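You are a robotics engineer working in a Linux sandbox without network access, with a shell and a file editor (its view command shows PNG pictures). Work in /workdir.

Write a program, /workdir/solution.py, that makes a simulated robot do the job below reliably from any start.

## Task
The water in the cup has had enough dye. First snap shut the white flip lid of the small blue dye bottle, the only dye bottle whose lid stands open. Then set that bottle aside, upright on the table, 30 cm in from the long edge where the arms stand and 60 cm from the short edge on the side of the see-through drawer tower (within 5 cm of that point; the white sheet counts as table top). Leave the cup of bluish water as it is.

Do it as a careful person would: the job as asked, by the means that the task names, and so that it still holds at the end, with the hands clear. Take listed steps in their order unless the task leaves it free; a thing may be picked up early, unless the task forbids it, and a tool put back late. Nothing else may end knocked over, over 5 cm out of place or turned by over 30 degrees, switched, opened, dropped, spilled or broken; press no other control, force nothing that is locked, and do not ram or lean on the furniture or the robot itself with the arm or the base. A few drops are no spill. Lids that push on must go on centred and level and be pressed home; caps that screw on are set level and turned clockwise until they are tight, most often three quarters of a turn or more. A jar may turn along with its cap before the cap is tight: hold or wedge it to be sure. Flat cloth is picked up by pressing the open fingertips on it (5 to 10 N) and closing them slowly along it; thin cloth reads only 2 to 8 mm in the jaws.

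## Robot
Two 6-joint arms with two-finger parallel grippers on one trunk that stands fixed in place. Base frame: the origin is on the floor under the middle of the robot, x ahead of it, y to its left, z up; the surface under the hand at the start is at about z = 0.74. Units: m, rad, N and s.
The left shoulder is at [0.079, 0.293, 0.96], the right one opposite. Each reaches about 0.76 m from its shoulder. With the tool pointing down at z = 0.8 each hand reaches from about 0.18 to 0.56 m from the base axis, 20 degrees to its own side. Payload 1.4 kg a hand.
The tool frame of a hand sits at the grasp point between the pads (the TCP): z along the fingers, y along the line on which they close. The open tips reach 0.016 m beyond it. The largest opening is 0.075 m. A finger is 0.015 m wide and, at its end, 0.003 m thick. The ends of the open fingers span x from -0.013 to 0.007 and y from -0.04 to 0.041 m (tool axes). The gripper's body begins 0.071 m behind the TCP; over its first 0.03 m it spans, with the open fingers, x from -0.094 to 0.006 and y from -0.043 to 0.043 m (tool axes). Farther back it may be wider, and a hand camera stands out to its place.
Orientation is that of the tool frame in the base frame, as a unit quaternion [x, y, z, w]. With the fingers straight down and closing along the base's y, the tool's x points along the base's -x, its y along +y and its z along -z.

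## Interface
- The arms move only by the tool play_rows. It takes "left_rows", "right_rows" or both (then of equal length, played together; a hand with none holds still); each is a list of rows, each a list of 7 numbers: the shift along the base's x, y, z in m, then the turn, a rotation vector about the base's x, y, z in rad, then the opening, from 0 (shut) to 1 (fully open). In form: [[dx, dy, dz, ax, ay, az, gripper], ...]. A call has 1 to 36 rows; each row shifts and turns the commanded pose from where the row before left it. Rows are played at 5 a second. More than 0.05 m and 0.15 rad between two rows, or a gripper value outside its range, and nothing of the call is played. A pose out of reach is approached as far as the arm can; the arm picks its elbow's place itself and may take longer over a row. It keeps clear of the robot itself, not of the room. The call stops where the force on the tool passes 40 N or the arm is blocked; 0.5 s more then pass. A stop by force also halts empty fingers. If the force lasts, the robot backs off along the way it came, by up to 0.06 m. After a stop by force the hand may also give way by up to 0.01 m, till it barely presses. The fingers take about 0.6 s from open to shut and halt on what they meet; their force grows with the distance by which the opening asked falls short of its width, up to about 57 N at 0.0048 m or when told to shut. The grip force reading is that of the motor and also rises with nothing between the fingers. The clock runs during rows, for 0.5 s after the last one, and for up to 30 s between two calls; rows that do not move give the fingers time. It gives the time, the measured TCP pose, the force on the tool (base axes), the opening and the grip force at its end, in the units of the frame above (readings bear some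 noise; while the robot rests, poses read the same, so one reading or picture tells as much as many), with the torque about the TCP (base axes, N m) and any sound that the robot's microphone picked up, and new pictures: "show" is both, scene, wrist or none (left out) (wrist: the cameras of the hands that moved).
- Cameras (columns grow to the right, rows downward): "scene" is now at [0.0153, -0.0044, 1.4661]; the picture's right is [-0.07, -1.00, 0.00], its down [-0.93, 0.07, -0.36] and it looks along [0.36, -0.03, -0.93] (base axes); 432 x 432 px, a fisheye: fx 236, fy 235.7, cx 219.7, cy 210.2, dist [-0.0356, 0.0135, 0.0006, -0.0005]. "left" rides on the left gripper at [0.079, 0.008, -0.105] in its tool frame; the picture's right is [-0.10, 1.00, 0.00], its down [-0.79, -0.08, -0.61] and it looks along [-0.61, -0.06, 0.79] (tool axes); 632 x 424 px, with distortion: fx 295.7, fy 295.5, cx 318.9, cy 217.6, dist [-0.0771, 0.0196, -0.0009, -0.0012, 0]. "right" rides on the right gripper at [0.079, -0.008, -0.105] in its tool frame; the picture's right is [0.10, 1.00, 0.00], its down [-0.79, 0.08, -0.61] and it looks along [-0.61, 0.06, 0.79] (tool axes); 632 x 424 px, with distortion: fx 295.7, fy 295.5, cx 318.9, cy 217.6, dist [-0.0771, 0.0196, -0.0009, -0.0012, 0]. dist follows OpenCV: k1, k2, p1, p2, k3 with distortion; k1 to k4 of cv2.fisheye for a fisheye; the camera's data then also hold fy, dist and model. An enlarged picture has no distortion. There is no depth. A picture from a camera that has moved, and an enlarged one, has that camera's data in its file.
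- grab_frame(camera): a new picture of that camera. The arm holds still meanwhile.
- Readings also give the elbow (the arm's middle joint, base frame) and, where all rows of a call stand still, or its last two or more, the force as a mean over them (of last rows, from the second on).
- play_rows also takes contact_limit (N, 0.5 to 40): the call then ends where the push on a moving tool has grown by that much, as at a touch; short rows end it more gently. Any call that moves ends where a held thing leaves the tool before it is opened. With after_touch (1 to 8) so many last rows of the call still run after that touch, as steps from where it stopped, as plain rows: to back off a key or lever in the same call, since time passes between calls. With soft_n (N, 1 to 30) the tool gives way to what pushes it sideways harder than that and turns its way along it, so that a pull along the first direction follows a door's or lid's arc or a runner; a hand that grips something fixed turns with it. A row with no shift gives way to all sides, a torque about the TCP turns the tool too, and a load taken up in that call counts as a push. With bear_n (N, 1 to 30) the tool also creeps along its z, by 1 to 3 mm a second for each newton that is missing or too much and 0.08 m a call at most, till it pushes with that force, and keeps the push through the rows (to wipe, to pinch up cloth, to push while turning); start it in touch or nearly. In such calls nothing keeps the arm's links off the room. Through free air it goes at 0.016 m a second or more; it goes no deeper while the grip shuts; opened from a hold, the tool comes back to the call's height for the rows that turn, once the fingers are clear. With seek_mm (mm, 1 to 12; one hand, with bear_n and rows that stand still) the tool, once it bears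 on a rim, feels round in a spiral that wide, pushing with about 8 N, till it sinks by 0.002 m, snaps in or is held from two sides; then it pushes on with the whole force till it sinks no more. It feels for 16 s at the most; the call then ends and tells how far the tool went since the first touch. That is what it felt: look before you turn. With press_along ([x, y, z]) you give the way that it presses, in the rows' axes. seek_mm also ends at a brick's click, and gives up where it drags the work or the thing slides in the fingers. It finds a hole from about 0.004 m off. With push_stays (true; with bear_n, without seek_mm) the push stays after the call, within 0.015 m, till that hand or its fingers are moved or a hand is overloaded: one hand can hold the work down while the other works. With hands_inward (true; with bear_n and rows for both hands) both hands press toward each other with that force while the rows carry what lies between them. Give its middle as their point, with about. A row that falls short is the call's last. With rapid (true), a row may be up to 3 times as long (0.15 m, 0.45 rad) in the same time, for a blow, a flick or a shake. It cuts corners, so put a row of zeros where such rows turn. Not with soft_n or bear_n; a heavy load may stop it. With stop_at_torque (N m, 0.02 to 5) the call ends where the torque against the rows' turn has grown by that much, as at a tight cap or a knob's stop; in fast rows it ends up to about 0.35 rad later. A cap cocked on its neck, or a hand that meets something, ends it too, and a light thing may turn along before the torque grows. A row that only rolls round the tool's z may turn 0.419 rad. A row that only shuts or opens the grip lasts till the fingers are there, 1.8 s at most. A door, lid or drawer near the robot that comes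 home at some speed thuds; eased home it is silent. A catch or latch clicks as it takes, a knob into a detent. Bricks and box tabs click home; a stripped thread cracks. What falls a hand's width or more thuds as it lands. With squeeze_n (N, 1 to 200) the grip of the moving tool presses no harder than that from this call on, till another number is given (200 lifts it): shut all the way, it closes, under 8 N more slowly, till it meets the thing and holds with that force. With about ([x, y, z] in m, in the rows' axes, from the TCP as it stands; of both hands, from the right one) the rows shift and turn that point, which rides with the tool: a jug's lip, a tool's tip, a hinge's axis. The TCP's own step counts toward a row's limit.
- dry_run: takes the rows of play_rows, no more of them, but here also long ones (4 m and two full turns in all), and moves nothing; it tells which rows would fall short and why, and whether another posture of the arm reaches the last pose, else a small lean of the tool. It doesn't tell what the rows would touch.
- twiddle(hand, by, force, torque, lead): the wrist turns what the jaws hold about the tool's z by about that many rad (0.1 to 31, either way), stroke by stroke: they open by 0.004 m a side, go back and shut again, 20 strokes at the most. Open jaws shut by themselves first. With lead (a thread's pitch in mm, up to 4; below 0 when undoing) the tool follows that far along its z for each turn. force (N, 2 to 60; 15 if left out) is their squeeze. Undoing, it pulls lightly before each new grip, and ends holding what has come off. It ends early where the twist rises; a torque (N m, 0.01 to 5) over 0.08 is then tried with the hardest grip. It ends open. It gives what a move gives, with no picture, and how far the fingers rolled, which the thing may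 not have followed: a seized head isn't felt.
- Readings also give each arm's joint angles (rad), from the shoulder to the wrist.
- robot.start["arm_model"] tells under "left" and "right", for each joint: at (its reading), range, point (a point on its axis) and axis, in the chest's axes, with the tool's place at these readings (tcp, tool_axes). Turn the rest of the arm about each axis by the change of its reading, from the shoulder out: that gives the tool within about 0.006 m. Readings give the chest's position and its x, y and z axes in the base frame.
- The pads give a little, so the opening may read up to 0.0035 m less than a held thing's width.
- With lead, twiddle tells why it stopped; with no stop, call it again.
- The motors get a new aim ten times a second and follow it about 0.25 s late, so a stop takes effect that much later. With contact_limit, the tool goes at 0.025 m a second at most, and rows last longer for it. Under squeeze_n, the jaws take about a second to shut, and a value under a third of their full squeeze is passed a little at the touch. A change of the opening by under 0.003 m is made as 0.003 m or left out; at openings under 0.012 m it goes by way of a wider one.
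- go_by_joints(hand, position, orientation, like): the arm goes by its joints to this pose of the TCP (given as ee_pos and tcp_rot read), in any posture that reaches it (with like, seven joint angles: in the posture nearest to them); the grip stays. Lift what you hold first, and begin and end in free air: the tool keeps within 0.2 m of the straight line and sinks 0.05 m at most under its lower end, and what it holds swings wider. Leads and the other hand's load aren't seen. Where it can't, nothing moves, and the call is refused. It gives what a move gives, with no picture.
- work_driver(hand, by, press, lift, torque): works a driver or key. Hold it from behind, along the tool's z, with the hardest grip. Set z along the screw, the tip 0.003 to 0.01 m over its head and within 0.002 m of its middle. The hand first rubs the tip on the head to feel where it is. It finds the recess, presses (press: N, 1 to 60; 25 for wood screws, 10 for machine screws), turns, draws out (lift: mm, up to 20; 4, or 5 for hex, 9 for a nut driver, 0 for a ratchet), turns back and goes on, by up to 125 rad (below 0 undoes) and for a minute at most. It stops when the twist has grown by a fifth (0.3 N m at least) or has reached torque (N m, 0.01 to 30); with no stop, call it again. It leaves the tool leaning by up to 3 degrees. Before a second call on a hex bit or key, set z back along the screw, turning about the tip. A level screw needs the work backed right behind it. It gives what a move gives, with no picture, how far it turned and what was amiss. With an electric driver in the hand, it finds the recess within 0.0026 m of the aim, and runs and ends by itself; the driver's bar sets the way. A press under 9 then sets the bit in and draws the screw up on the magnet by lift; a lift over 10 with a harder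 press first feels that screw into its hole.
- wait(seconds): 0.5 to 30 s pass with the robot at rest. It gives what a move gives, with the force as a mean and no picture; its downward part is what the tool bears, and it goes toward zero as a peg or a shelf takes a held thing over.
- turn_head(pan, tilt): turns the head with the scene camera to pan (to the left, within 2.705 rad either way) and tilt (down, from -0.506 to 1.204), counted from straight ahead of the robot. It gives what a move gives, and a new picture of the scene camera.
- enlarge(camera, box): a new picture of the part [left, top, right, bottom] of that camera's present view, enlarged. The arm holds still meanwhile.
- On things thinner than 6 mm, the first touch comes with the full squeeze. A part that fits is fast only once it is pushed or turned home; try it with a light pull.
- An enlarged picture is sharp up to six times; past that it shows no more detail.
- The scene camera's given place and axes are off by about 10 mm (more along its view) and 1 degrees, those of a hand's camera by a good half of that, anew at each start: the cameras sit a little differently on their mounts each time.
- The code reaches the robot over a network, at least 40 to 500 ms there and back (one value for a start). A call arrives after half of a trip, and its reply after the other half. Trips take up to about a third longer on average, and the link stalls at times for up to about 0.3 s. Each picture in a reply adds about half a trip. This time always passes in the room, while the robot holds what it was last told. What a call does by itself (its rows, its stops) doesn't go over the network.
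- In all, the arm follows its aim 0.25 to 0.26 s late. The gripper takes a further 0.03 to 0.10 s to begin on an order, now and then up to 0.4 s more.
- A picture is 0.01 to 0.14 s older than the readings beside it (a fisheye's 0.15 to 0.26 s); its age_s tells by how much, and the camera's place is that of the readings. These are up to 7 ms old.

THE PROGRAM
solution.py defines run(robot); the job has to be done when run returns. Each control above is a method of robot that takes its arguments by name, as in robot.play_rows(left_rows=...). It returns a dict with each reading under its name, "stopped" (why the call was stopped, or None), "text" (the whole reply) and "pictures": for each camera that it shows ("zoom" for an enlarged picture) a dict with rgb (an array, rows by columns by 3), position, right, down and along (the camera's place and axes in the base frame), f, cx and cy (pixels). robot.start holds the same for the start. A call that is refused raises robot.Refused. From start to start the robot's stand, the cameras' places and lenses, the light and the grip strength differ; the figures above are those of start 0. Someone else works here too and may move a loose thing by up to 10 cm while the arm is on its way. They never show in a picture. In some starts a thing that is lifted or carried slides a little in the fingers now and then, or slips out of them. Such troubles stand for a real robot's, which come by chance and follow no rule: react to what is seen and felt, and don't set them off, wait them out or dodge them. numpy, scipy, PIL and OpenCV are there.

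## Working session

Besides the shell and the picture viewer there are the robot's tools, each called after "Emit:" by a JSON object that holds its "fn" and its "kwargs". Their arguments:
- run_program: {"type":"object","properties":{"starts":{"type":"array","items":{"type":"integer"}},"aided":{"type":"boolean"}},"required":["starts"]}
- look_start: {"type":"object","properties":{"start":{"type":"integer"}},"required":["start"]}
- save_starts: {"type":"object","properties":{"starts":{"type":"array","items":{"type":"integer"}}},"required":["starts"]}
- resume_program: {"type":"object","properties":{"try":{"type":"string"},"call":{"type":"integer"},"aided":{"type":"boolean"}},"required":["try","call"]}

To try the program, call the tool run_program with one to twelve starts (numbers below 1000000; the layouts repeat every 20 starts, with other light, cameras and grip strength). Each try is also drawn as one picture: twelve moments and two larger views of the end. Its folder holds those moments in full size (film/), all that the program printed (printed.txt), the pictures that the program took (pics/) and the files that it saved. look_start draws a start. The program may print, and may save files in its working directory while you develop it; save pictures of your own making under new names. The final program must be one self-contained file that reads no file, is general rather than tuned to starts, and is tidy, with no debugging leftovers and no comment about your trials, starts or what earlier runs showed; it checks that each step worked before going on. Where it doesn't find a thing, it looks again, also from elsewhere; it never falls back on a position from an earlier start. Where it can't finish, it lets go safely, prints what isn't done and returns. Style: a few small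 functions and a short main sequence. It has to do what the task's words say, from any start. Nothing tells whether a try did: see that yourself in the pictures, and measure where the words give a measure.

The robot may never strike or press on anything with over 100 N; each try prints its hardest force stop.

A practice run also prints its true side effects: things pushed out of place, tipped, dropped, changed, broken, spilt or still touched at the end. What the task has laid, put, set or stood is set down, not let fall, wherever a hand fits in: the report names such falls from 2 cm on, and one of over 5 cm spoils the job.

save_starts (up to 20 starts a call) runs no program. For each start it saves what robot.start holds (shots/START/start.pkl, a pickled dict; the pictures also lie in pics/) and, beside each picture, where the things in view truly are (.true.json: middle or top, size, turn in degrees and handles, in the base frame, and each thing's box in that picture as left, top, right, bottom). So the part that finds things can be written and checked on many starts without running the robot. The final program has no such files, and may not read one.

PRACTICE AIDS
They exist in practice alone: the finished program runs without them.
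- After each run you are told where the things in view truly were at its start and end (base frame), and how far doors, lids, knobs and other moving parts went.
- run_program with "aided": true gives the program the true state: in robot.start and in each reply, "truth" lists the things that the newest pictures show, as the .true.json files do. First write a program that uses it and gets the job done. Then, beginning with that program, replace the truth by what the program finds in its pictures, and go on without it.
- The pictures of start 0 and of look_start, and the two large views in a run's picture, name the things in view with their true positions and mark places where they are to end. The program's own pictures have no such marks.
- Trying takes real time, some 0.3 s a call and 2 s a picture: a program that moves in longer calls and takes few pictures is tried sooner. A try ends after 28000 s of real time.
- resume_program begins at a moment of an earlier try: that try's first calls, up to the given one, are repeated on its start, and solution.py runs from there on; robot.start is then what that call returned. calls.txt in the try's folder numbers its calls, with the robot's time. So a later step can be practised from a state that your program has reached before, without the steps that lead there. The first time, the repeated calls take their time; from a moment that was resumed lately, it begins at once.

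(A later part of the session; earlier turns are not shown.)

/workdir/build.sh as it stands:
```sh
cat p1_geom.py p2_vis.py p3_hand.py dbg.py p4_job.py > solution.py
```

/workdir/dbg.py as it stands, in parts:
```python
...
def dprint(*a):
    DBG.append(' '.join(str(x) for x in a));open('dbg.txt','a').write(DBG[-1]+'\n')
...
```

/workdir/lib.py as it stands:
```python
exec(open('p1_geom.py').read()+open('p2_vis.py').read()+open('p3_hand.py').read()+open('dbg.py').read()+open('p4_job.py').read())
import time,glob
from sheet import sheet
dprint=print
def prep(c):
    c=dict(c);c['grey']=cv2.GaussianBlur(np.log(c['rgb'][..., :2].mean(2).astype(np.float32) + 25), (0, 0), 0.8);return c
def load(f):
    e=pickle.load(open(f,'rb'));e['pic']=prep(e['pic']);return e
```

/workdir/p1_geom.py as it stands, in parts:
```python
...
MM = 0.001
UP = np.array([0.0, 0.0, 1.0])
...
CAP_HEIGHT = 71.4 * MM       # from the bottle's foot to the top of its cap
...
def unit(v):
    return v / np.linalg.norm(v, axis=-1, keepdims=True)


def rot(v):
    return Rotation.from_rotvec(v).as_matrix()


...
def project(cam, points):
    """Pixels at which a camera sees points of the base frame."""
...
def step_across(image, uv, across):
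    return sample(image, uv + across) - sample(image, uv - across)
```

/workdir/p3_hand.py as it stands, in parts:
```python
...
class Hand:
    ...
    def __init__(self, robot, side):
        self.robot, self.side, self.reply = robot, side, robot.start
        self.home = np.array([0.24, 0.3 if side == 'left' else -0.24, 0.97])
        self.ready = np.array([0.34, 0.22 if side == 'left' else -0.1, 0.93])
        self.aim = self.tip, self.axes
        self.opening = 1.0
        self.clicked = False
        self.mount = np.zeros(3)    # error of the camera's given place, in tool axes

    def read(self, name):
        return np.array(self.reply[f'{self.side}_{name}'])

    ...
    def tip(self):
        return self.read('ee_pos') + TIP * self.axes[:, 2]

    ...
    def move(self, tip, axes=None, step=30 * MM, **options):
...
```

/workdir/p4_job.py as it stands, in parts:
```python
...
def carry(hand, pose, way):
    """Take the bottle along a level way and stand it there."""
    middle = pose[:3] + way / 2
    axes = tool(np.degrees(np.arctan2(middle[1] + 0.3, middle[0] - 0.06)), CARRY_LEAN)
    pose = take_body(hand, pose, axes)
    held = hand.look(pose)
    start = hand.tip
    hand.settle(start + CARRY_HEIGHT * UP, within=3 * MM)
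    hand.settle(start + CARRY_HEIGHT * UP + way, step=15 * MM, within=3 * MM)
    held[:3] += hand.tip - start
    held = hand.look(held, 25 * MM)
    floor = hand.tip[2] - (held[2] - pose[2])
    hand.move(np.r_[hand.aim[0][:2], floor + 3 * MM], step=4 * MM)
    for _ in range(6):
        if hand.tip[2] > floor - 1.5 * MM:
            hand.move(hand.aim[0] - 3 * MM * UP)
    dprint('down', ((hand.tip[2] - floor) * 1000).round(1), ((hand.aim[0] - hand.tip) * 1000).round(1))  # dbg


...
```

View /workdir/view/a.png

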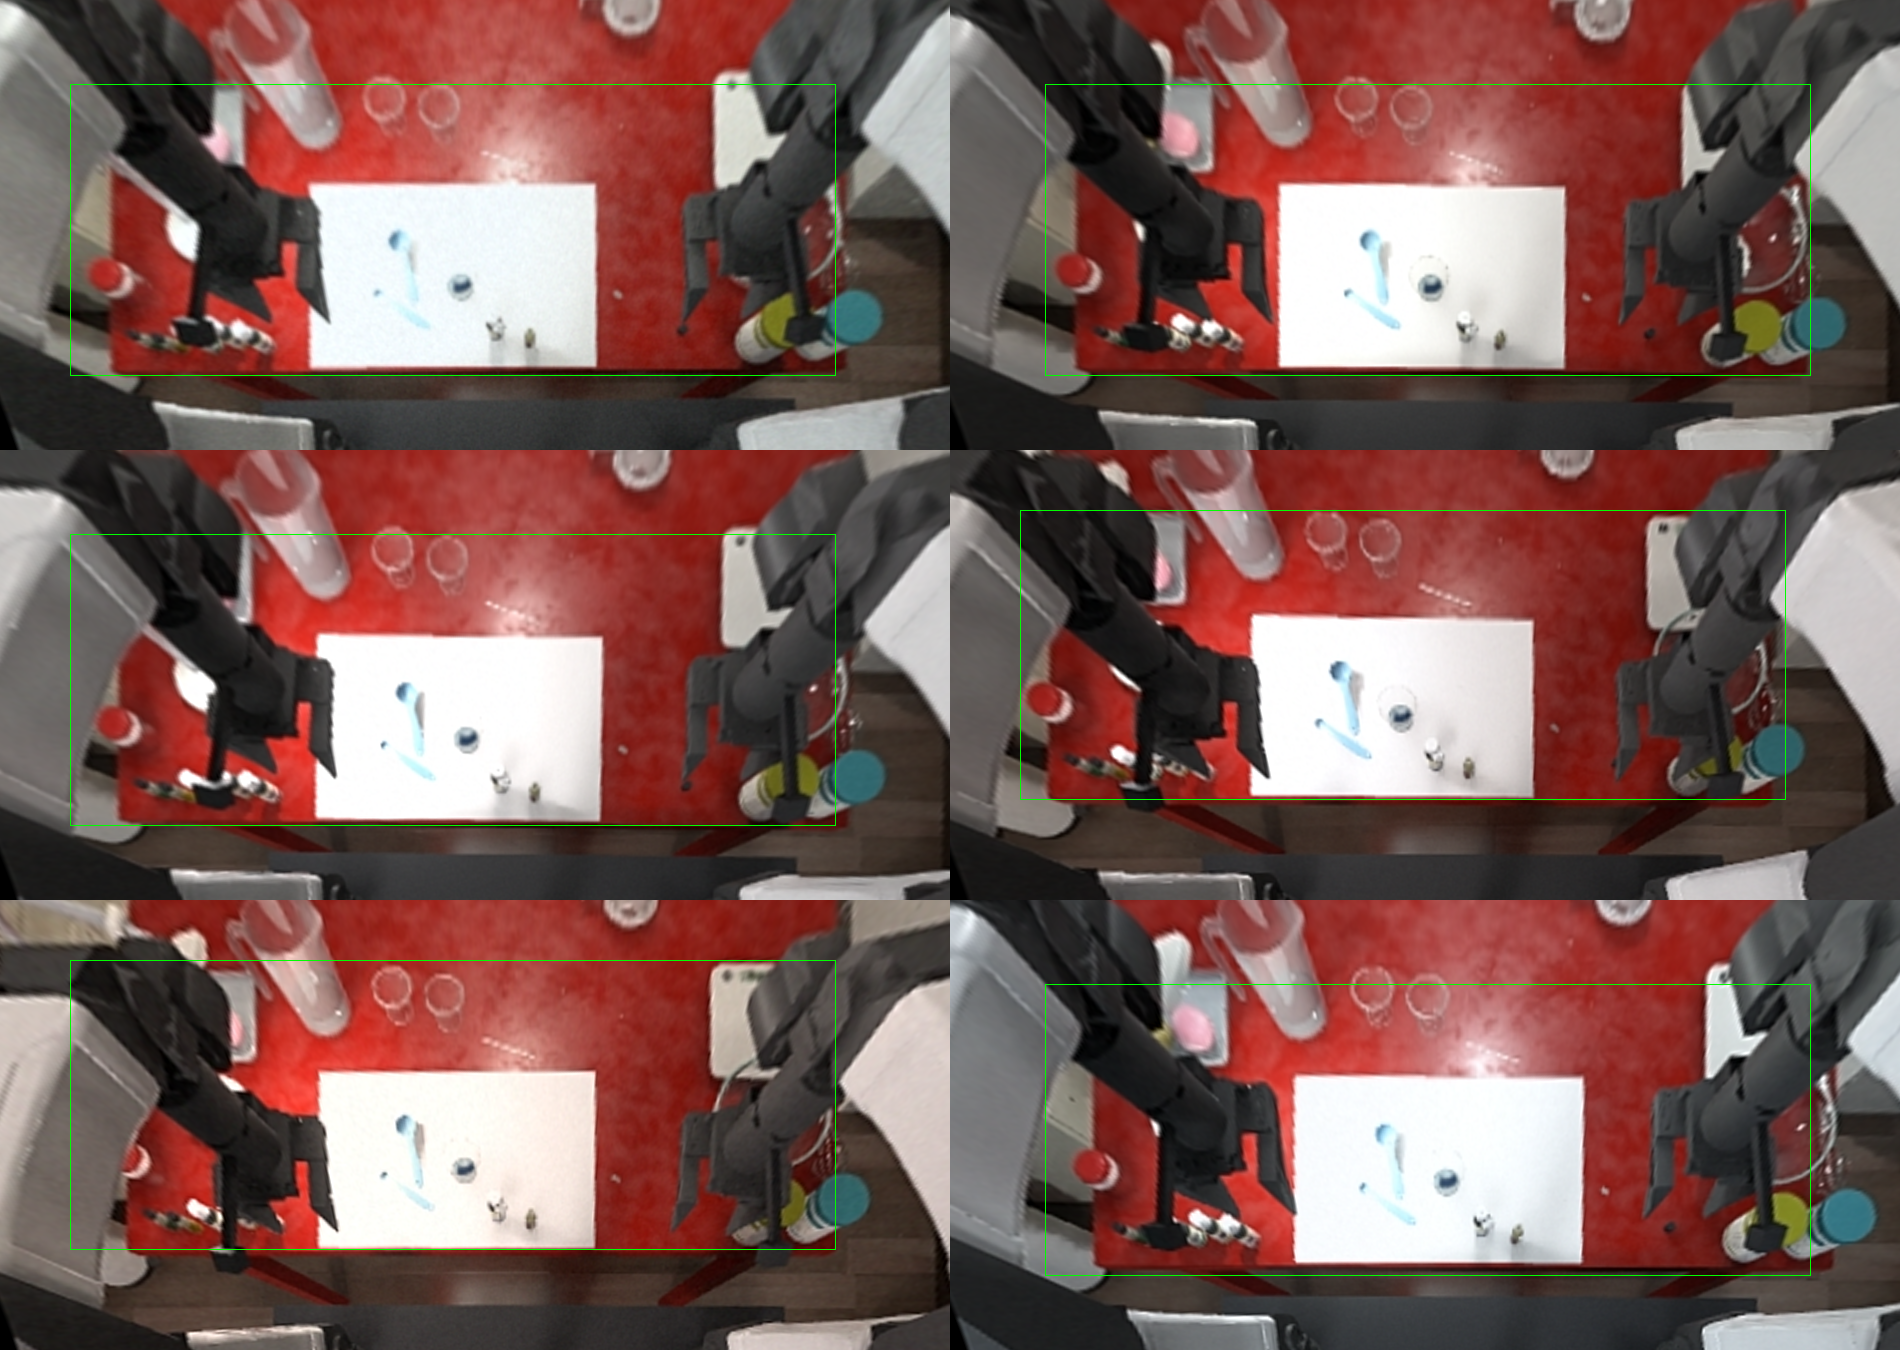

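```bash
cd /workdir && cat > t15.py <<'EOF'
import glob,pickle,collections
exec(open('lib.py').read())
def layout(s):
    T=pickle.load(open(f'shots/{s%20}/start.pkl','rb'))
    return {0:(0,0),3:(0,0),1:(0,-.05),4:(0,-.05),6:(0,-.05)}.get(s%20,(.05,0))
def true_cam(cam,off):
    c=np.array([[0.614,-0.135],[0.614,0.423],[0.259,0.424],[0.258,-0.134]])+off
    g=cv2.GaussianBlur(cam['rgb'].min(2).astype(np.float32),(0,0),0.5)
    pts=[];nor=[]
    for a,b in zip(c,np.roll(c,-1,0)):
        p=np.linspace(a,b,40)[2:-2];pts.append(np.c_[p,np.full(len(p),0.7403)]);n=unit(np.r_[(b-a)[1],-(b-a)[0],0]);nor.append(np.tile(n,(len(p),1)))
    P=np.concatenate(pts);N=np.concatenate(nor)
    def mk(x):
        R=rot(x[3:]);k=dict(cam);k['position']=cam['position']+x[:3]
        for n in('right','down','along'):k[n]=R@cam[n]
        return k
    x=np.zeros(6)
    for reach in(10,5,2,2):
        k=mk(x);uv=project(k,P);n=unit(project(k,P+N*0.001)-uv);sh=np.arange(-reach,reach,0.1)
        tr=uv[:,None]+n[:,None]*sh[:,None];st=-step_across(g,tr,0.6*n[:,None]);f=tr[np.arange(len(P)),st.argmax(1)]
        x=least_squares(lambda x:np.r_[((project(mk(x),P)-f)*n).sum(1),x[:3]/0.03,x[3:]/0.05],x,loss='cauchy',f_scale=0.3,x_scale=0.01).x
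    return mk(x),x
def on_plane(cam,uv,z,p0):
    return np.r_[least_squares(lambda p:project(cam,np.r_[p,z])-uv,p0[:2]).x,z]
if __name__=='__main__':
  S=collections.defaultdict(list)
  for f in sorted(glob.glob('runs/01[3-9]_*/look*.pkl')+glob.glob('runs/0[2-9]*/look*.pkl')):
    e=pickle.load(open(f,'rb'))
    if e['side']=='scene' and e['share']>0.55 and e.get('view'):S[int(f.split('start')[1].split('/')[0])].append(e)
  for s,es in sorted(S.items()):
    off=np.array(layout(s));cam=es[0]['view'];k,x=true_cam(cam,off)
    goal=np.r_[np.array([0.55,-0.02])+off,0.74];out=[]
    hs=[e['pose'][2]-CAP_HEIGHT for e in es]
    for h in (0.74,hs[0],np.mean(hs)):
        see=lambda p,dz=0:on_plane(cam,project(k,p+[0,0,dz]),h+dz,p)
        b=see(goal,0.05);r=see(goal-[0.1,0.6,0]);n=see(goal-[0.3,0,0])
        out.append((np.array([b[0]-n[0]-0.3,b[1]-r[1]-0.6])*1000).round())
    print(s,(x[:3]*1000).round(),np.degrees(x[3:]).round(1),'h',((np.array(hs)-0.74)*1000).round()[:8],out)
EOF
python3 t15.py
```

```text
0 [ -2.   9. -19.] [-0.2  0.1 -0.4] h [6. 9. 7. 6. 6. 7. 6. 5.] [array([ 9., 15.]), array([ 7., 10.]), array([ 7., 11.])]
1 [  2.   3. -11.] [-0.9  0.3  0.1] h [ 1.  0. -1.  1.  1.  0.  1. -1.] [array([7., 1.]), array([6., 0.]), array([7., 1.])]
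2 [17. -1.  6.] [0.1 1.3 0.1] h [ -7. -17.  -1.] [array([5., 5.]), array([ 8., 11.]), array([ 9., 12.])]
3 [91. 44. 87.] [-1.3  8.1 -0.1] h [  3. -13.   7.] [array([ -5., -38.]), array([ -6., -41.]), array([ -5., -37.])]
4 [  9.   6. -16.] [ 0.6  0.3 -0.6] h [  4. -10.  11.] [array([10., 23.]), array([ 7., 19.]), array([ 9., 22.])]
6 [  5.  28. -16.] [-0.4  1.1  0.1] h [11. -1. 19.] [array([13., 15.]), array([8., 6.]), array([9., 7.])]
8 [30. 21. 53.] [-2.2  3.2 -0.8] h [ -4.  -6. -14.  -8.] [array([ -7., -40.]), array([ -5., -36.]), array([ -3., -33.])]
9 [5. 2. 8.] [ 0.1  0.1 -0. ] h [-15. -15. -15. -16.] [array([-3., -5.]), array([4., 7.]), array([4., 8.])]
10 [ 0.  9. 18.] [ 0.4  0.6 -0.9] h [-20. -26. -19.] [array([-5., -5.]), array([ 5., 11.]), array([ 5., 13.])]
11 [ 6.  5. 10.] [ 0.1  0.5 -0. ] h [-21. -18.   7.  -4. -20. -26. -32. -40.] [array([-2., -4.]), array([ 8., 13.]), array([ 7., 12.])]
```

```bash
cd /workdir && python3 - <<'EOF'
s=open('p4_job.py').read()
s=s.replace("""    hand.move(np.r_[hand.aim[0][:2], floor + 3 * MM], step=4 * MM)
    for _ in range(6):
        if hand.tip[2] > floor - 1.5 * MM:
            hand.move(hand.aim[0] - 3 * MM * UP)
""","""    hand.move(np.r_[hand.aim[0][:2], floor + 4 * MM], step=4 * MM)
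    for _ in range(8):
        before = hand.tip[2]
        hand.move(hand.aim[0] - 2.5 * MM * UP)
        dprint('  step', ((hand.tip[2] - floor) * 1000).round(1), hand.read('contact_force'))  # dbg
        if hand.tip[2] < floor + (3 * MM if before - hand.tip[2] < 0.8 * MM else -2 * MM):
            break
""")
s=s.replace("step=15 * MM, within=3 * MM","step=12 * MM, within=3 * MM")
open('p4_job.py','w').write(s)
h=open('p3_hand.py').read()
h=h.replace("np.array([0.24, 0.3 if side == 'left' else -0.24, 0.97])","np.array([0.24, 0.3 if side == 'left' else -0.46, 0.97])")
open('p3_hand.py','w').write(h)
EOF
sh build.sh
cat > rep.py <<'EOF'
import sys,glob,re
for d in sorted(glob.glob(f'runs/{sys.argv[1]}_*'),key=lambda d:int(d.split('start')[1])):
    L=open(d+'/dbg.txt').read().split('\n')
    print('==',d,open(d+'/printed.txt').read().strip().replace('\n',' / ')[:300])
    for l in L:
        if re.match(sys.argv[2],l):print('  ',l[:190])
EOF
```

```text
(no output)
```

Emit:
{"fn": "run_program", "kwargs": {"starts": [5,7,9,10,12,13,14,15,16,17], "aided": true}}

```text
start 5: the program ran to its end; ended at 182 s after 100 calls; force stops 0; side effects: none; picture: runs/018_start5/film.png
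truly, at the start (base frame, m): blue dye lid middle [0.35, 0.049, 0.816], turned to 150.0 degrees (shut 0.0, open 165.0); blue dye bottle middle [0.372, 0.06, 0.775], turned 118.0 degrees; table middle top [0.59, 0.145, 0.74], turned 90.0 degrees; bottle cap middle [0.372, 0.06, 0.805], turned 118.0 degrees; rose scent vial middle [0.352, -0.006, 0.768], turned 115.0 degrees; small measuring spoon middle [0.418, 0.241, 0.745], turned 58.0 degrees; plastic cup middle [0.461, 0.128, 0.764], turned 90.0 degrees; vial cap middle [0.375, -0.3, 0.746], turned 90.0 degrees; poster board middle [0.486, 0.144, 0.74], its own corners [[0.664, -0.135, 0.74], [0.664, 0.423, 0.74], [0.309, 0.424, 0.74], [0.308, -0.134, 0.74]], 100% lying open; big measuring spoon middle [0.495, 0.232, 0.751], turned 12.0 degrees; lamp head middle [0.546, 0.43, 1.025], turned to 0.2 degrees (shut 0.0, open 45.0); red dye lid middle [0.35, 0.505, 0.815], turned to -0.0 degrees (shut 0.0, open 165.0); bottle cap middle [0.35, 0.505, 0.805], turned 78.0 degrees; red dye bottle middle [0.35, 0.505, 0.774], turned 78.0 degrees; citric acid tub lid middle [0.352, -0.445, 0.824], turned 100.0 degrees; yellow dye lid middle [0.358, 0.557, 0.815], turned to -0.0 degrees (shut 0.0, open 165.0)
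truly, at the end (base frame, m): blue dye lid middle [0.59, -0.021, 0.816], turned to -0.0 degrees (shut 0.0, open 165.0); blue dye bottle middle [0.59, -0.021, 0.775], turned 119.0 degrees; table middle top [0.59, 0.145, 0.74], turned 90.0 degrees; citric acid tub lid middle [0.352, -0.445, 0.824], turned 100.0 degrees; baking soda tub lid middle [0.358, -0.555, 0.824], turned 110.0 degrees; citric acid tub middle [0.352, -0.445, 0.784], turned 100.0 degrees; baking soda tub middle [0.358, -0.555, 0.784], turned 110.0 degrees; small measuring spoon middle [0.418, 0.241, 0.745], turned 58.0 degrees; vial cap middle [0.375, -0.3, 0.746], turned 90.0 degrees; lamp head middle [0.546, 0.43, 1.025], turned to 0.2 degrees (shut 0.0, open 45.0); glass mixing bowl middle [0.515, -0.435, 0.783], turned 90.0 degrees; plastic cup middle [0.462, 0.125, 0.764], turned 92.0 degrees; big measuring spoon middle [0.495, 0.232, 0.751], turned 12.0 degrees; green dye lid middle [0.35, 0.609, 0.815], turned to -0.0 degrees (shut 0.0, open 165.0); poster board middle [0.486, 0.144, 0.74], its own corners [[0.664, -0.135, 0.74], [0.664, 0.423, 0.74], [0.309, 0.424, 0.74], [0.308, -0.134, 0.74]], 100% lying open; rose scent vial middle [0.352, -0.006, 0.768], turned 115.0 degrees
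truly, parts that move: blue dye lid turns from 0 (shut) to 165 (open) degrees: 150 at the start, -0 to 150 on the way, -0 at the end; lamp head turns from 0 (shut) to 45 (open) degrees: 0.2 at the start, 0.2 to 0.2 on the way, 0.2 at the end; red dye lid turns from 0 (shut) to 165 (open) degrees: -0 at the start, -0 to -0 on the way, -0 at the end; yellow dye lid turns from 0 (shut) to 165 (open) degrees: -0 at the start, -0 to -0 on the way, -0 at the end; green dye lid turns from 0 (shut) to 165 (open) degrees: -0 at the start, -0 to -0 on the way, -0 at the end

start 7: the program ran to its end; ended at 170 s after 102 calls; force stops 0; side effects: none; picture: runs/018_start7/film.png
truly, at the start (base frame, m): blue dye lid middle [0.35, 0.049, 0.816], turned to 150.0 degrees (shut 0.0, open 165.0); blue dye bottle middle [0.372, 0.06, 0.775], turned 118.0 degrees; table middle top [0.59, 0.145, 0.74], turned 90.0 degrees; rose scent vial middle [0.352, -0.005, 0.768], turned 115.0 degrees; bottle cap middle [0.372, 0.06, 0.805], turned 118.0 degrees; small measuring spoon middle [0.418, 0.241, 0.745], turned 58.0 degrees; vial cap middle [0.375, -0.3, 0.746], turned 90.0 degrees; plastic cup middle [0.461, 0.128, 0.764], turned 90.0 degrees; poster board middle [0.486, 0.145, 0.74], its own corners [[0.664, -0.134, 0.74], [0.664, 0.423, 0.74], [0.309, 0.424, 0.74], [0.308, -0.134, 0.74]], 100% lying open; big measuring spoon middle [0.495, 0.232, 0.751], turned 12.0 degrees; lamp head middle [0.546, 0.43, 1.025], turned to 0.2 degrees (shut 0.0, open 45.0); red dye lid middle [0.35, 0.505, 0.815], turned to -0.0 degrees (shut 0.0, open 165.0); bottle cap middle [0.35, 0.505, 0.805], turned 78.0 degrees; red dye bottle middle [0.35, 0.505, 0.774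], turned 78.0 degrees; citric acid tub middle [0.352, -0.445, 0.784], turned 100.0 degrees; yellow dye lid middle [0.358, 0.557, 0.815], turned to -0.0 degrees (shut 0.0, open 165.0)
truly, at the end (base frame, m): blue dye lid middle [0.601, -0.007, 0.816], turned to -0.0 degrees (shut 0.0, open 165.0); blue dye bottle middle [0.6, -0.007, 0.775], turned 130.0 degrees; table middle top [0.59, 0.145, 0.74], turned 90.0 degrees; citric acid tub lid middle [0.352, -0.445, 0.824], turned 100.0 degrees; baking soda tub lid middle [0.358, -0.555, 0.824], turned 110.0 degrees; citric acid tub middle [0.352, -0.445, 0.784], turned 100.0 degrees; baking soda tub middle [0.358, -0.555, 0.784], turned 110.0 degrees; vial cap middle [0.375, -0.3, 0.746], turned 90.0 degrees; small measuring spoon middle [0.418, 0.241, 0.745], turned 57.0 degrees; glass mixing bowl middle [0.515, -0.435, 0.783], turned 90.0 degrees; lamp head middle [0.546, 0.43, 1.025], turned to 0.2 degrees (shut 0.0, open 45.0); plastic cup middle [0.454, 0.132, 0.764], turned 82.0 degrees; yellow dye bottle middle [0.358, 0.557, 0.774], turned 87.0 degrees; big measuring spoon middle [0.495, 0.232, 0.751], turned 11.0 degrees; green dye lid middle [0.35, 0.609, 0.815], turned to -0.0 degrees (shut 0.0, open 165.0); poster board middle [0.486, 0.144, 0.74], its own corners [[0.662, -0.135, 0.74], [0.665, 0.422, 0.74], [0.309, 0.424, 0.74], [0.307, -0.133, 0.74]], 100% lying open
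truly, parts that move: blue dye lid turns from 0 (shut) to 165 (open) degrees: 150 at the start, -0 to 150 on the way, -0 at the end; lamp head turns from 0 (shut) to 45 (open) degrees: 0.2 at the start, 0.2 to 0.2 on the way, 0.2 at the end; red dye lid turns from 0 (shut) to 165 (open) degrees: -0 at the start, -0 to -0 on the way, -0 at the end; yellow dye lid turns from 0 (shut) to 165 (open) degrees: -0 at the start, -0 to -0 on the way, -0 at the end; green dye lid turns from 0 (shut) to 165 (open) degrees: -0 at the start, -0 to -0 on the way, -0 at the end

start 9: the program ran to its end; ended at 151 s after 92 calls; force stops 0; side effects: none; picture: runs/018_start9/film.png
truly, at the start (base frame, m): blue dye lid middle [0.35, 0.049, 0.816], turned to 150.0 degrees (shut 0.0, open 165.0); blue dye bottle middle [0.372, 0.06, 0.775], turned 118.0 degrees; table middle top [0.59, 0.145, 0.74], turned 90.0 degrees; rose scent vial middle [0.352, -0.006, 0.768], turned 115.0 degrees; bottle cap middle [0.372, 0.06, 0.805], turned 118.0 degrees; plastic cup middle [0.461, 0.128, 0.764], turned 90.0 degrees; vial cap middle [0.375, -0.3, 0.746], turned 90.0 degrees; small measuring spoon middle [0.418, 0.241, 0.745], turned 58.0 degrees; poster board middle [0.486, 0.144, 0.74], its own corners [[0.664, -0.135, 0.74], [0.664, 0.423, 0.74], [0.309, 0.424, 0.74], [0.308, -0.134, 0.74]], 100% lying open; big measuring spoon middle [0.495, 0.232, 0.751], turned 12.0 degrees; citric acid tub lid middle [0.352, -0.445, 0.824], turned 100.0 degrees; lamp head middle [0.546, 0.43, 1.025], turned to 0.2 degrees (shut 0.0, open 45.0); citric acid tub middle [0.352, -0.445, 0.784], turned 100.0 degrees; red dye lid middle [0.35, 0.505, 0.815], turned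 to -0.0 degrees (shut 0.0, open 165.0); red dye bottle middle [0.35, 0.505, 0.774], turned 78.0 degrees; glass mixing bowl middle [0.515, -0.435, 0.783], turned 90.0 degrees
truly, at the end (base frame, m): blue dye lid middle [0.593, -0.039, 0.816], turned to -0.0 degrees (shut 0.0, open 165.0); blue dye bottle middle [0.593, -0.039, 0.775], turned 120.0 degrees; table middle top [0.59, 0.145, 0.74], turned 90.0 degrees; citric acid tub lid middle [0.352, -0.445, 0.824], turned 100.0 degrees; baking soda tub lid middle [0.358, -0.555, 0.824], turned 110.0 degrees; citric acid tub middle [0.352, -0.445, 0.784], turned 100.0 degrees; baking soda tub middle [0.358, -0.555, 0.784], turned 110.0 degrees; small measuring spoon middle [0.418, 0.241, 0.745], turned 58.0 degrees; vial cap middle [0.375, -0.3, 0.746], turned 90.0 degrees; lamp head middle [0.546, 0.43, 1.025], turned to 0.2 degrees (shut 0.0, open 45.0); glass mixing bowl middle [0.515, -0.435, 0.783], turned 90.0 degrees; yellow dye bottle middle [0.358, 0.557, 0.774], turned 87.0 degrees; plastic cup middle [0.462, 0.122, 0.764], turned 86.0 degrees; big measuring spoon middle [0.495, 0.232, 0.751], turned 12.0 degrees; poster board middle [0.486, 0.144, 0.74], its own corners [[0.664, -0.135, 0.74], [0.664, 0.423, 0.74], [0.309, 0.424, 0.74], [0.308, -0.134, 0.74]], 100% lying open; green dye bottle middle [0.35, 0.609, 0.774], turned 96.0 degrees
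truly, parts that move: blue dye lid turns from 0 (shut) to 165 (open) degrees: 150 at the start, -0 to 150 on the way, -0 at the end; lamp head turns from 0 (shut) to 45 (open) degrees: 0.2 at the start, 0.2 to 0.2 on the way, 0.2 at the end; red dye lid turns from 0 (shut) to 165 (open) degrees: -0 at the start, -0 to -0 on the way, -0 at the end; yellow dye lid turns from 0 (shut) to 165 (open) degrees: -0 at the start, -0 to -0 on the way, -0 at the end; green dye lid turns from 0 (shut) to 165 (open) degrees: -0 at the start, -0 to -0 on the way, -0 at the end

start 10: the program ran to its end; ended at 149 s after 88 calls; force stops 0; side effects: none; picture: runs/018_start10/film.png
truly, at the start (base frame, m): blue dye lid middle [0.35, 0.049, 0.816], turned to 150.0 degrees (shut 0.0, open 165.0); blue dye bottle middle [0.372, 0.06, 0.775], turned 118.0 degrees; table middle top [0.59, 0.145, 0.74], turned 90.0 degrees; bottle cap middle [0.372, 0.06, 0.805], turned 118.0 degrees; small measuring spoon middle [0.418, 0.241, 0.745], turned 58.0 degrees; plastic cup middle [0.461, 0.128, 0.764], turned 90.0 degrees; poster board middle [0.486, 0.144, 0.74], its own corners [[0.664, -0.135, 0.74], [0.664, 0.423, 0.74], [0.309, 0.424, 0.74], [0.308, -0.134, 0.74]], 100% lying open; big measuring spoon middle [0.495, 0.232, 0.751], turned 12.0 degrees; rose scent vial middle [0.352, -0.006, 0.768], turned 115.0 degrees; lamp head middle [0.546, 0.43, 1.025], turned to 0.2 degrees (shut 0.0, open 45.0); vial cap middle [0.375, -0.3, 0.746], turned 90.0 degrees; red dye bottle middle [0.35, 0.505, 0.774], turned 78.0 degrees; citric acid tub lid middle [0.352, -0.445, 0.824], turned 100.0 degrees; citric acid tub middle [0.352, -0.445, 0.784], turned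 100.0 degrees; stir stick middle [0.71, 0.04, 0.741], turned -110.0 degrees
truly, at the end (base frame, m): blue dye lid middle [0.594, -0.046, 0.816], turned to -0.0 degrees (shut 0.0, open 165.0); blue dye bottle middle [0.593, -0.046, 0.775], turned 120.0 degrees; table middle top [0.59, 0.145, 0.74], turned 90.0 degrees; citric acid tub lid middle [0.352, -0.445, 0.824], turned 100.0 degrees; baking soda tub lid middle [0.358, -0.555, 0.824], turned 110.0 degrees; citric acid tub middle [0.352, -0.445, 0.784], turned 100.0 degrees; baking soda tub middle [0.358, -0.555, 0.784], turned 110.0 degrees; small measuring spoon middle [0.418, 0.241, 0.745], turned 58.0 degrees; vial cap middle [0.375, -0.3, 0.746], turned 90.0 degrees; lamp head middle [0.546, 0.43, 1.025], turned to 0.2 degrees (shut 0.0, open 45.0); glass mixing bowl middle [0.515, -0.435, 0.783], turned 90.0 degrees; yellow dye bottle middle [0.358, 0.557, 0.774], turned 87.0 degrees; plastic cup middle [0.46, 0.129, 0.764], turned 71.0 degrees; big measuring spoon middle [0.495, 0.232, 0.751], turned 12.0 degrees; poster board middle [0.486, 0.145, 0.74], its own corners [[0.664, -0.135, 0.74], [0.664, 0.423, 0.74], [0.309, 0.424, 0.74], [0.308, -0.134, 0.74]], 100% lying open; green dye bottle middle [0.35, 0.609, 0.774], turned 96.0 degrees
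truly, parts that move: blue dye lid turns from 0 (shut) to 165 (open) degrees: 150 at the start, -0 to 150 on the way, -0 at the end; lamp head turns from 0 (shut) to 45 (open) degrees: 0.2 at the start, 0.2 to 0.2 on the way, 0.2 at the end; red dye lid turns from 0 (shut) to 165 (open) degrees: -0 at the start, -0 to -0 on the way, -0 at the end; yellow dye lid turns from 0 (shut) to 165 (open) degrees: -0 at the start, -0 to -0 on the way, -0 at the end; green dye lid turns from 0 (shut) to 165 (open) degrees: -0 at the start, -0 to -0 on the way, -0 at the end

start 12: the program ran to its end; ended at 156 s after 98 calls; force stops 0; side effects: none; picture: runs/018_start12/film.png
truly, at the start (base frame, m): blue dye lid middle [0.35, 0.049, 0.816], turned to 150.0 degrees (shut 0.0, open 165.0); blue dye bottle middle [0.372, 0.06, 0.775], turned 118.0 degrees; table middle top [0.59, 0.145, 0.74], turned 90.0 degrees; bottle cap middle [0.372, 0.06, 0.805], turned 118.0 degrees; rose scent vial middle [0.352, -0.005, 0.768], turned 115.0 degrees; small measuring spoon middle [0.418, 0.241, 0.745], turned 58.0 degrees; plastic cup middle [0.461, 0.128, 0.764], turned 90.0 degrees; poster board middle [0.486, 0.145, 0.74], its own corners [[0.664, -0.134, 0.74], [0.664, 0.423, 0.74], [0.309, 0.424, 0.74], [0.308, -0.134, 0.74]], 100% lying open; big measuring spoon middle [0.495, 0.232, 0.751], turned 12.0 degrees; vial cap middle [0.375, -0.3, 0.746], turned 90.0 degrees; lamp head middle [0.546, 0.43, 1.025], turned to 0.2 degrees (shut 0.0, open 45.0); red dye bottle middle [0.35, 0.505, 0.774], turned 78.0 degrees; citric acid tub lid middle [0.352, -0.445, 0.824], turned 100.0 degrees; citric acid tub middle [0.352, -0.445, 0.784], turned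 100.0 degrees; glass mixing bowl middle [0.515, -0.435, 0.783], turned 90.0 degrees; stir stick middle [0.71, 0.04, 0.741], turned -110.0 degrees
truly, at the end (base frame, m): blue dye lid middle [0.587, -0.029, 0.816], turned to -0.0 degrees (shut 0.0, open 165.0); blue dye bottle middle [0.587, -0.029, 0.775], turned 130.0 degrees; table middle top [0.59, 0.145, 0.74], turned 90.0 degrees; citric acid tub lid middle [0.352, -0.445, 0.824], turned 100.0 degrees; baking soda tub lid middle [0.358, -0.555, 0.824], turned 110.0 degrees; citric acid tub middle [0.352, -0.445, 0.784], turned 100.0 degrees; baking soda tub middle [0.358, -0.555, 0.784], turned 110.0 degrees; small measuring spoon middle [0.418, 0.241, 0.745], turned 58.0 degrees; vial cap middle [0.375, -0.3, 0.746], turned 90.0 degrees; lamp head middle [0.546, 0.43, 1.025], turned to 0.2 degrees (shut 0.0, open 45.0); glass mixing bowl middle [0.515, -0.435, 0.783], turned 90.0 degrees; yellow dye bottle middle [0.358, 0.557, 0.774], turned 87.0 degrees; plastic cup middle [0.46, 0.129, 0.764], turned 89.0 degrees; big measuring spoon middle [0.495, 0.232, 0.751], turned 12.0 degrees; green dye lid middle [0.35, 0.609, 0.815], turned to -0.0 degrees (shut 0.0, open 165.0); poster board middle [0.486, 0.145, 0.74], its own corners [[0.664, -0.134, 0.74], [0.664, 0.423, 0.74], [0.309, 0.424, 0.74], [0.308, -0.134, 0.74]], 100% lying open
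truly, parts that move: blue dye lid turns from 0 (shut) to 165 (open) degrees: 150 at the start, -0 to 150 on the way, -0 at the end; lamp head turns from 0 (shut) to 45 (open) degrees: 0.2 at the start, 0.2 to 0.2 on the way, 0.2 at the end; red dye lid turns from 0 (shut) to 165 (open) degrees: -0 at the start, -0 to -0 on the way, -0 at the end; yellow dye lid turns from 0 (shut) to 165 (open) degrees: -0 at the start, -0 to -0 on the way, -0 at the end; green dye lid turns from 0 (shut) to 165 (open) degrees: -0 at the start, -0 to -0 on the way, -0 at the end

start 13: the program ran to its end; ended at 190 s after 105 calls; force stops 0; side effects: none; picture: runs/018_start13/film.png
truly, at the start (base frame, m): blue dye lid middle [0.35, 0.049, 0.816], turned to 150.0 degrees (shut 0.0, open 165.0); blue dye bottle middle [0.372, 0.06, 0.775], turned 118.0 degrees; table middle top [0.59, 0.145, 0.74], turned 90.0 degrees; rose scent vial middle [0.352, -0.006, 0.768], turned 115.0 degrees; bottle cap middle [0.372, 0.06, 0.805], turned 118.0 degrees; vial cap middle [0.375, -0.3, 0.746], turned 90.0 degrees; plastic cup middle [0.461, 0.128, 0.764], turned 90.0 degrees; small measuring spoon middle [0.418, 0.241, 0.745], turned 58.0 degrees; poster board middle [0.486, 0.144, 0.74], its own corners [[0.664, -0.135, 0.74], [0.664, 0.423, 0.74], [0.309, 0.424, 0.74], [0.308, -0.134, 0.74]], 100% lying open; big measuring spoon middle [0.495, 0.232, 0.751], turned 12.0 degrees; lamp head middle [0.546, 0.43, 1.025], turned to 0.2 degrees (shut 0.0, open 45.0); red dye lid middle [0.35, 0.505, 0.815], turned to -0.0 degrees (shut 0.0, open 165.0); bottle cap middle [0.35, 0.505, 0.805], turned 78.0 degrees; citric acid tub middle [0.352, -0.445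, 0.784], turned 100.0 degrees; red dye bottle middle [0.35, 0.505, 0.774], turned 78.0 degrees; glass mixing bowl middle [0.515, -0.435, 0.783], turned 90.0 degrees
truly, at the end (base frame, m): blue dye lid middle [0.592, -0.024, 0.816], turned to -0.0 degrees (shut 0.0, open 165.0); blue dye bottle middle [0.592, -0.024, 0.775], turned 105.0 degrees; table middle top [0.59, 0.145, 0.74], turned 90.0 degrees; citric acid tub lid middle [0.352, -0.445, 0.824], turned 100.0 degrees; baking soda tub lid middle [0.358, -0.555, 0.824], turned 110.0 degrees; citric acid tub middle [0.352, -0.445, 0.784], turned 100.0 degrees; baking soda tub middle [0.358, -0.555, 0.784], turned 110.0 degrees; small measuring spoon middle [0.417, 0.242, 0.745], turned 56.0 degrees; vial cap middle [0.375, -0.3, 0.746], turned 90.0 degrees; lamp head middle [0.546, 0.43, 1.025], turned to 0.2 degrees (shut 0.0, open 45.0); glass mixing bowl middle [0.515, -0.435, 0.783], turned 90.0 degrees; plastic cup middle [0.459, 0.124, 0.764], turned 81.0 degrees; yellow dye bottle middle [0.358, 0.557, 0.774], turned 87.0 degrees; big measuring spoon middle [0.494, 0.23, 0.751], turned 10.0 degrees; green dye lid middle [0.35, 0.609, 0.815], turned to -0.0 degrees (shut 0.0, open 165.0); poster board middle [0.482, 0.143, 0.74], its own corners [[0.65, -0.142, 0.74], [0.67, 0.415, 0.74], [0.315, 0.428, 0.74], [0.294, -0.129, 0.74]], 100% lying open
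truly, parts that move: blue dye lid turns from 0 (shut) to 165 (open) degrees: 150 at the start, -0 to 150.1 on the way, -0 at the end; lamp head turns from 0 (shut) to 45 (open) degrees: 0.2 at the start, 0.2 to 0.2 on the way, 0.2 at the end; red dye lid turns from 0 (shut) to 165 (open) degrees: -0 at the start, -0 to -0 on the way, -0 at the end; yellow dye lid turns from 0 (shut) to 165 (open) degrees: -0 at the start, -0 to -0 on the way, -0 at the end; green dye lid turns from 0 (shut) to 165 (open) degrees: -0 at the start, -0 to -0 on the way, -0 at the end

start 14: the program ran to its end; ended at 161 s after 105 calls; force stops 0; side effects: none; picture: runs/018_start14/film.png
truly, at the start (base frame, m): blue dye lid middle [0.35, 0.049, 0.816], turned to 150.0 degrees (shut 0.0, open 165.0); blue dye bottle middle [0.372, 0.06, 0.775], turned 118.0 degrees; table middle top [0.59, 0.145, 0.74], turned 90.0 degrees; rose scent vial middle [0.352, -0.005, 0.768], turned 115.0 degrees; bottle cap middle [0.372, 0.06, 0.805], turned 118.0 degrees; small measuring spoon middle [0.418, 0.241, 0.745], turned 58.0 degrees; plastic cup middle [0.461, 0.128, 0.764], turned 90.0 degrees; poster board middle [0.486, 0.145, 0.74], its own corners [[0.664, -0.134, 0.74], [0.664, 0.423, 0.74], [0.309, 0.424, 0.74], [0.308, -0.134, 0.74]], 100% lying open; big measuring spoon middle [0.495, 0.232, 0.751], turned 12.0 degrees; vial cap middle [0.375, -0.3, 0.746], turned 90.0 degrees; lamp head middle [0.546, 0.43, 1.025], turned to 0.2 degrees (shut 0.0, open 45.0); bottle cap middle [0.35, 0.505, 0.805], turned 78.0 degrees; red dye bottle middle [0.35, 0.505, 0.774], turned 78.0 degrees; citric acid tub lid middle [0.352, -0.445, 0.824], turned 100.0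 degrees; citric acid tub middle [0.352, -0.445, 0.784], turned 100.0 degrees; glass mixing bowl middle [0.515, -0.435, 0.783], turned 90.0 degrees
truly, at the end (base frame, m): blue dye lid middle [0.59, -0.026, 0.816], turned to -0.0 degrees (shut 0.0, open 165.0); blue dye bottle middle [0.59, -0.026, 0.775], turned 122.0 degrees; table middle top [0.59, 0.145, 0.74], turned 90.0 degrees; citric acid tub lid middle [0.352, -0.445, 0.824], turned 100.0 degrees; baking soda tub lid middle [0.358, -0.555, 0.824], turned 110.0 degrees; citric acid tub middle [0.352, -0.445, 0.784], turned 100.0 degrees; baking soda tub middle [0.358, -0.555, 0.784], turned 110.0 degrees; small measuring spoon middle [0.418, 0.241, 0.745], turned 58.0 degrees; vial cap middle [0.375, -0.3, 0.746], turned 90.0 degrees; lamp head middle [0.546, 0.43, 1.025], turned to 0.2 degrees (shut 0.0, open 45.0); glass mixing bowl middle [0.515, -0.435, 0.783], turned 90.0 degrees; yellow dye bottle middle [0.358, 0.557, 0.774], turned 87.0 degrees; big measuring spoon middle [0.495, 0.232, 0.751], turned 12.0 degrees; plastic cup middle [0.487, 0.14, 0.764], turned 135.0 degrees; poster board middle [0.486, 0.145, 0.74], its own corners [[0.664, -0.134, 0.74], [0.664, 0.423, 0.74], [0.309, 0.424, 0.74], [0.308, -0.134, 0.74]], 100% lying open; rose scent vial middle [0.352, -0.005, 0.768], turned 115.0 degrees
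truly, parts that move: blue dye lid turns from 0 (shut) to 165 (open) degrees: 150 at the start, -0 to 150 on the way, -0 at the end; lamp head turns from 0 (shut) to 45 (open) degrees: 0.2 at the start, 0.2 to 0.2 on the way, 0.2 at the end; red dye lid turns from 0 (shut) to 165 (open) degrees: -0 at the start, -0 to -0 on the way, -0 at the end; yellow dye lid turns from 0 (shut) to 165 (open) degrees: -0 at the start, -0 to -0 on the way, -0 at the end; green dye lid turns from 0 (shut) to 165 (open) degrees: -0 at the start, -0 to -0 on the way, -0 at the end

start 15: the program ran to its end; ended at 175 s after 105 calls; force stops 0; side effects: none; picture: runs/018_start15/film.png
truly, at the start (base frame, m): blue dye lid middle [0.35, 0.049, 0.816], turned to 150.0 degrees (shut 0.0, open 165.0); blue dye bottle middle [0.372, 0.06, 0.775], turned 118.0 degrees; table middle top [0.59, 0.145, 0.74], turned 90.0 degrees; bottle cap middle [0.372, 0.06, 0.805], turned 118.0 degrees; small measuring spoon middle [0.418, 0.241, 0.745], turned 58.0 degrees; plastic cup middle [0.461, 0.128, 0.764], turned 90.0 degrees; rose scent vial middle [0.352, -0.005, 0.768], turned 115.0 degrees; poster board middle [0.486, 0.145, 0.74], its own corners [[0.664, -0.134, 0.74], [0.664, 0.423, 0.74], [0.309, 0.424, 0.74], [0.308, -0.134, 0.74]], 100% lying open; big measuring spoon middle [0.495, 0.232, 0.751], turned 12.0 degrees; vial cap middle [0.375, -0.3, 0.746], turned 90.0 degrees; lamp head middle [0.546, 0.43, 1.025], turned to 0.2 degrees (shut 0.0, open 45.0); red dye lid middle [0.35, 0.505, 0.815], turned to -0.0 degrees (shut 0.0, open 165.0); bottle cap middle [0.35, 0.505, 0.805], turned 78.0 degrees; red dye bottle middle [0.35, 0.505, 0.774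], turned 78.0 degrees; citric acid tub lid middle [0.352, -0.445, 0.824], turned 100.0 degrees; yellow dye bottle middle [0.358, 0.557, 0.774], turned 87.0 degrees
truly, at the end (base frame, m): blue dye lid middle [0.588, -0.043, 0.816], turned to -0.0 degrees (shut 0.0, open 165.0); blue dye bottle middle [0.587, -0.043, 0.775], turned 109.0 degrees; table middle top [0.59, 0.145, 0.74], turned 90.0 degrees; citric acid tub lid middle [0.352, -0.445, 0.824], turned 100.0 degrees; baking soda tub lid middle [0.358, -0.555, 0.824], turned 110.0 degrees; citric acid tub middle [0.352, -0.445, 0.784], turned 100.0 degrees; baking soda tub middle [0.358, -0.555, 0.784], turned 110.0 degrees; small measuring spoon middle [0.418, 0.241, 0.745], turned 58.0 degrees; vial cap middle [0.375, -0.3, 0.746], turned 90.0 degrees; lamp head middle [0.546, 0.43, 1.025], turned to 0.2 degrees (shut 0.0, open 45.0); glass mixing bowl middle [0.515, -0.435, 0.783], turned 90.0 degrees; yellow dye bottle middle [0.358, 0.557, 0.774], turned 87.0 degrees; plastic cup middle [0.461, 0.124, 0.764], turned 97.0 degrees; big measuring spoon middle [0.495, 0.232, 0.751], turned 12.0 degrees; poster board middle [0.486, 0.145, 0.74], its own corners [[0.664, -0.134, 0.74], [0.664, 0.423, 0.74], [0.309, 0.424, 0.74], [0.308, -0.134, 0.74]], 100% lying open; green dye bottle middle [0.35, 0.609, 0.774], turned 96.0 degrees
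truly, parts that move: blue dye lid turns from 0 (shut) to 165 (open) degrees: 150 at the start, -0 to 150 on the way, -0 at the end; lamp head turns from 0 (shut) to 45 (open) degrees: 0.2 at the start, 0.2 to 0.2 on the way, 0.2 at the end; red dye lid turns from 0 (shut) to 165 (open) degrees: -0 at the start, -0 to -0 on the way, -0 at the end; yellow dye lid turns from 0 (shut) to 165 (open) degrees: -0 at the start, -0 to -0 on the way, -0 at the end; green dye lid turns from 0 (shut) to 165 (open) degrees: -0 at the start, -0 to -0 on the way, -0 at the end

start 16: the program ran to its end; ended at 257 s after 139 calls; force stops 0; side effects: none; picture: runs/018_start16/film.png
truly, at the start (base frame, m): blue dye lid middle [0.35, 0.049, 0.816], turned to 150.0 degrees (shut 0.0, open 165.0); blue dye bottle middle [0.372, 0.06, 0.775], turned 118.0 degrees; table middle top [0.59, 0.145, 0.74], turned 90.0 degrees; bottle cap middle [0.372, 0.06, 0.805], turned 118.0 degrees; plastic cup middle [0.461, 0.128, 0.764], turned 90.0 degrees; small measuring spoon middle [0.418, 0.241, 0.745], turned 58.0 degrees; poster board middle [0.486, 0.144, 0.74], its own corners [[0.664, -0.135, 0.74], [0.664, 0.423, 0.74], [0.309, 0.424, 0.74], [0.308, -0.134, 0.74]], 100% lying open; rose scent vial middle [0.352, -0.006, 0.768], turned 115.0 degrees; big measuring spoon middle [0.495, 0.232, 0.751], turned 12.0 degrees; vial cap middle [0.375, -0.3, 0.746], turned 90.0 degrees; lamp head middle [0.546, 0.43, 1.025], turned to 0.2 degrees (shut 0.0, open 45.0); citric acid tub lid middle [0.352, -0.445, 0.824], turned 100.0 degrees; red dye bottle middle [0.35, 0.505, 0.774], turned 78.0 degrees; citric acid tub middle [0.352, -0.445, 0.784], turned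 100.0 degrees; stir stick middle [0.71, 0.04, 0.741], turned -110.0 degrees; glass mixing bowl middle [0.515, -0.435, 0.783], turned 90.0 degrees
truly, at the end (base frame, m): blue dye lid middle [0.588, -0.014, 0.816], turned to -0.0 degrees (shut 0.0, open 165.0); blue dye bottle middle [0.588, -0.014, 0.775], turned 102.0 degrees; table middle top [0.59, 0.145, 0.74], turned 90.0 degrees; citric acid tub lid middle [0.352, -0.445, 0.824], turned 100.0 degrees; baking soda tub lid middle [0.358, -0.555, 0.824], turned 110.0 degrees; citric acid tub middle [0.352, -0.445, 0.784], turned 100.0 degrees; baking soda tub middle [0.358, -0.555, 0.784], turned 110.0 degrees; small measuring spoon middle [0.418, 0.241, 0.745], turned 58.0 degrees; vial cap middle [0.375, -0.3, 0.746], turned 90.0 degrees; lamp head middle [0.546, 0.43, 1.025], turned to 0.2 degrees (shut 0.0, open 45.0); glass mixing bowl middle [0.515, -0.435, 0.783], turned 90.0 degrees; plastic cup middle [0.458, 0.129, 0.764], turned 137.0 degrees; yellow dye bottle middle [0.358, 0.557, 0.774], turned 87.0 degrees; big measuring spoon middle [0.495, 0.232, 0.751], turned 12.0 degrees; green dye lid middle [0.35, 0.609, 0.815], turned to -0.0 degrees (shut 0.0, open 165.0); poster board middle [0.486, 0.145, 0.74], its own corners [[0.664, -0.135, 0.74], [0.664, 0.423, 0.74], [0.309, 0.424, 0.74], [0.308, -0.134, 0.74]], 100% lying open
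truly, parts that move: blue dye lid turns from 0 (shut) to 165 (open) degrees: 150 at the start, -0 to 150 on the way, -0 at the end; lamp head turns from 0 (shut) to 45 (open) degrees: 0.2 at the start, 0.2 to 0.2 on the way, 0.2 at the end; red dye lid turns from 0 (shut) to 165 (open) degrees: -0 at the start, -0 to -0 on the way, -0 at the end; yellow dye lid turns from 0 (shut) to 165 (open) degrees: -0 at the start, -0 to -0 on the way, -0 at the end; green dye lid turns from 0 (shut) to 165 (open) degrees: -0 at the start, -0 to -0 on the way, -0 at the end
the right hand does not get to its place
the right hand was stopped: stopped in row 15 (right hand): the held thing left the tool; the commanded pose is now the measured one

start 17: the program ran to its end; ended at 221 s after 129 calls; force stops 0; side effects: none; picture: runs/018_start17/film.png
truly, at the start (base frame, m): blue dye lid middle [0.35, 0.049, 0.816], turned to 150.0 degrees (shut 0.0, open 165.0); blue dye bottle middle [0.372, 0.06, 0.775], turned 118.0 degrees; table middle top [0.59, 0.145, 0.74], turned 90.0 degrees; bottle cap middle [0.372, 0.06, 0.805], turned 118.0 degrees; rose scent vial middle [0.352, -0.006, 0.768], turned 115.0 degrees; vial cap middle [0.375, -0.3, 0.746], turned 90.0 degrees; plastic cup middle [0.461, 0.128, 0.764], turned 90.0 degrees; small measuring spoon middle [0.418, 0.241, 0.745], turned 58.0 degrees; poster board middle [0.486, 0.144, 0.74], its own corners [[0.664, -0.135, 0.74], [0.664, 0.423, 0.74], [0.309, 0.424, 0.74], [0.308, -0.134, 0.74]], 100% lying open; citric acid tub lid middle [0.352, -0.445, 0.824], turned 100.0 degrees; big measuring spoon middle [0.495, 0.232, 0.751], turned 12.0 degrees; citric acid tub middle [0.352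, -0.445, 0.784], turned 100.0 degrees; glass mixing bowl middle [0.515, -0.435, 0.783], turned 90.0 degrees; lamp head middle [0.546, 0.43, 1.025], turned to 0.2 degrees (shut 0.0, open 45.0); red dye bottle middle [0.35, 0.505, 0.774], turned 78.0 degrees; baking soda tub lid middle [0.358, -0.555, 0.824], turned 110.0 degrees
truly, at the end (base frame, m): blue dye lid middle [0.598, -0.047, 0.816], turned to -0.0 degrees (shut 0.0, open 165.0); blue dye bottle middle [0.598, -0.047, 0.775], turned 149.0 degrees; table middle top [0.59, 0.145, 0.74], turned 90.0 degrees; citric acid tub lid middle [0.352, -0.445, 0.824], turned 100.0 degrees; baking soda tub lid middle [0.358, -0.555, 0.824], turned 110.0 degrees; citric acid tub middle [0.352, -0.445, 0.784], turned 100.0 degrees; baking soda tub middle [0.358, -0.555, 0.784], turned 110.0 degrees; small measuring spoon middle [0.418, 0.241, 0.745], turned 58.0 degrees; vial cap middle [0.375, -0.3, 0.746], turned 90.0 degrees; lamp head middle [0.546, 0.43, 1.025], turned to 0.2 degrees (shut 0.0, open 45.0); glass mixing bowl middle [0.515, -0.435, 0.783], turned 90.0 degrees; plastic cup middle [0.455, 0.135, 0.764], turned 154.0 degrees; yellow dye bottle middle [0.358, 0.557, 0.774], turned 87.0 degrees; big measuring spoon middle [0.495, 0.232, 0.751], turned 12.0 degrees; green dye lid middle [0.35, 0.609, 0.815], turned to -0.0 degrees (shut 0.0, open 165.0); poster board middle [0.486, 0.144, 0.74], its own corners [[0.664, -0.135, 0.74], [0.664, 0.423, 0.74], [0.309, 0.424, 0.74], [0.308, -0.134, 0.74]], 100% lying open
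truly, parts that move: blue dye lid turns from 0 (shut) to 165 (open) degrees: 150 at the start, -0 to 150 on the way, -0 at the end; lamp head turns from 0 (shut) to 45 (open) degrees: 0.2 at the start, 0.2 to 0.2 on the way, 0.2 at the end; red dye lid turns from 0 (shut) to 165 (open) degrees: -0 at the start, -0 to -0 on the way, -0 at the end; yellow dye lid turns from 0 (shut) to 165 (open) degrees: -0 at the start, -0 to -0 on the way, -0 at the end; green dye lid turns from 0 (shut) to 165 (open) degrees: -0 at the start, -0 to -0 on the way, -0 at the end
```

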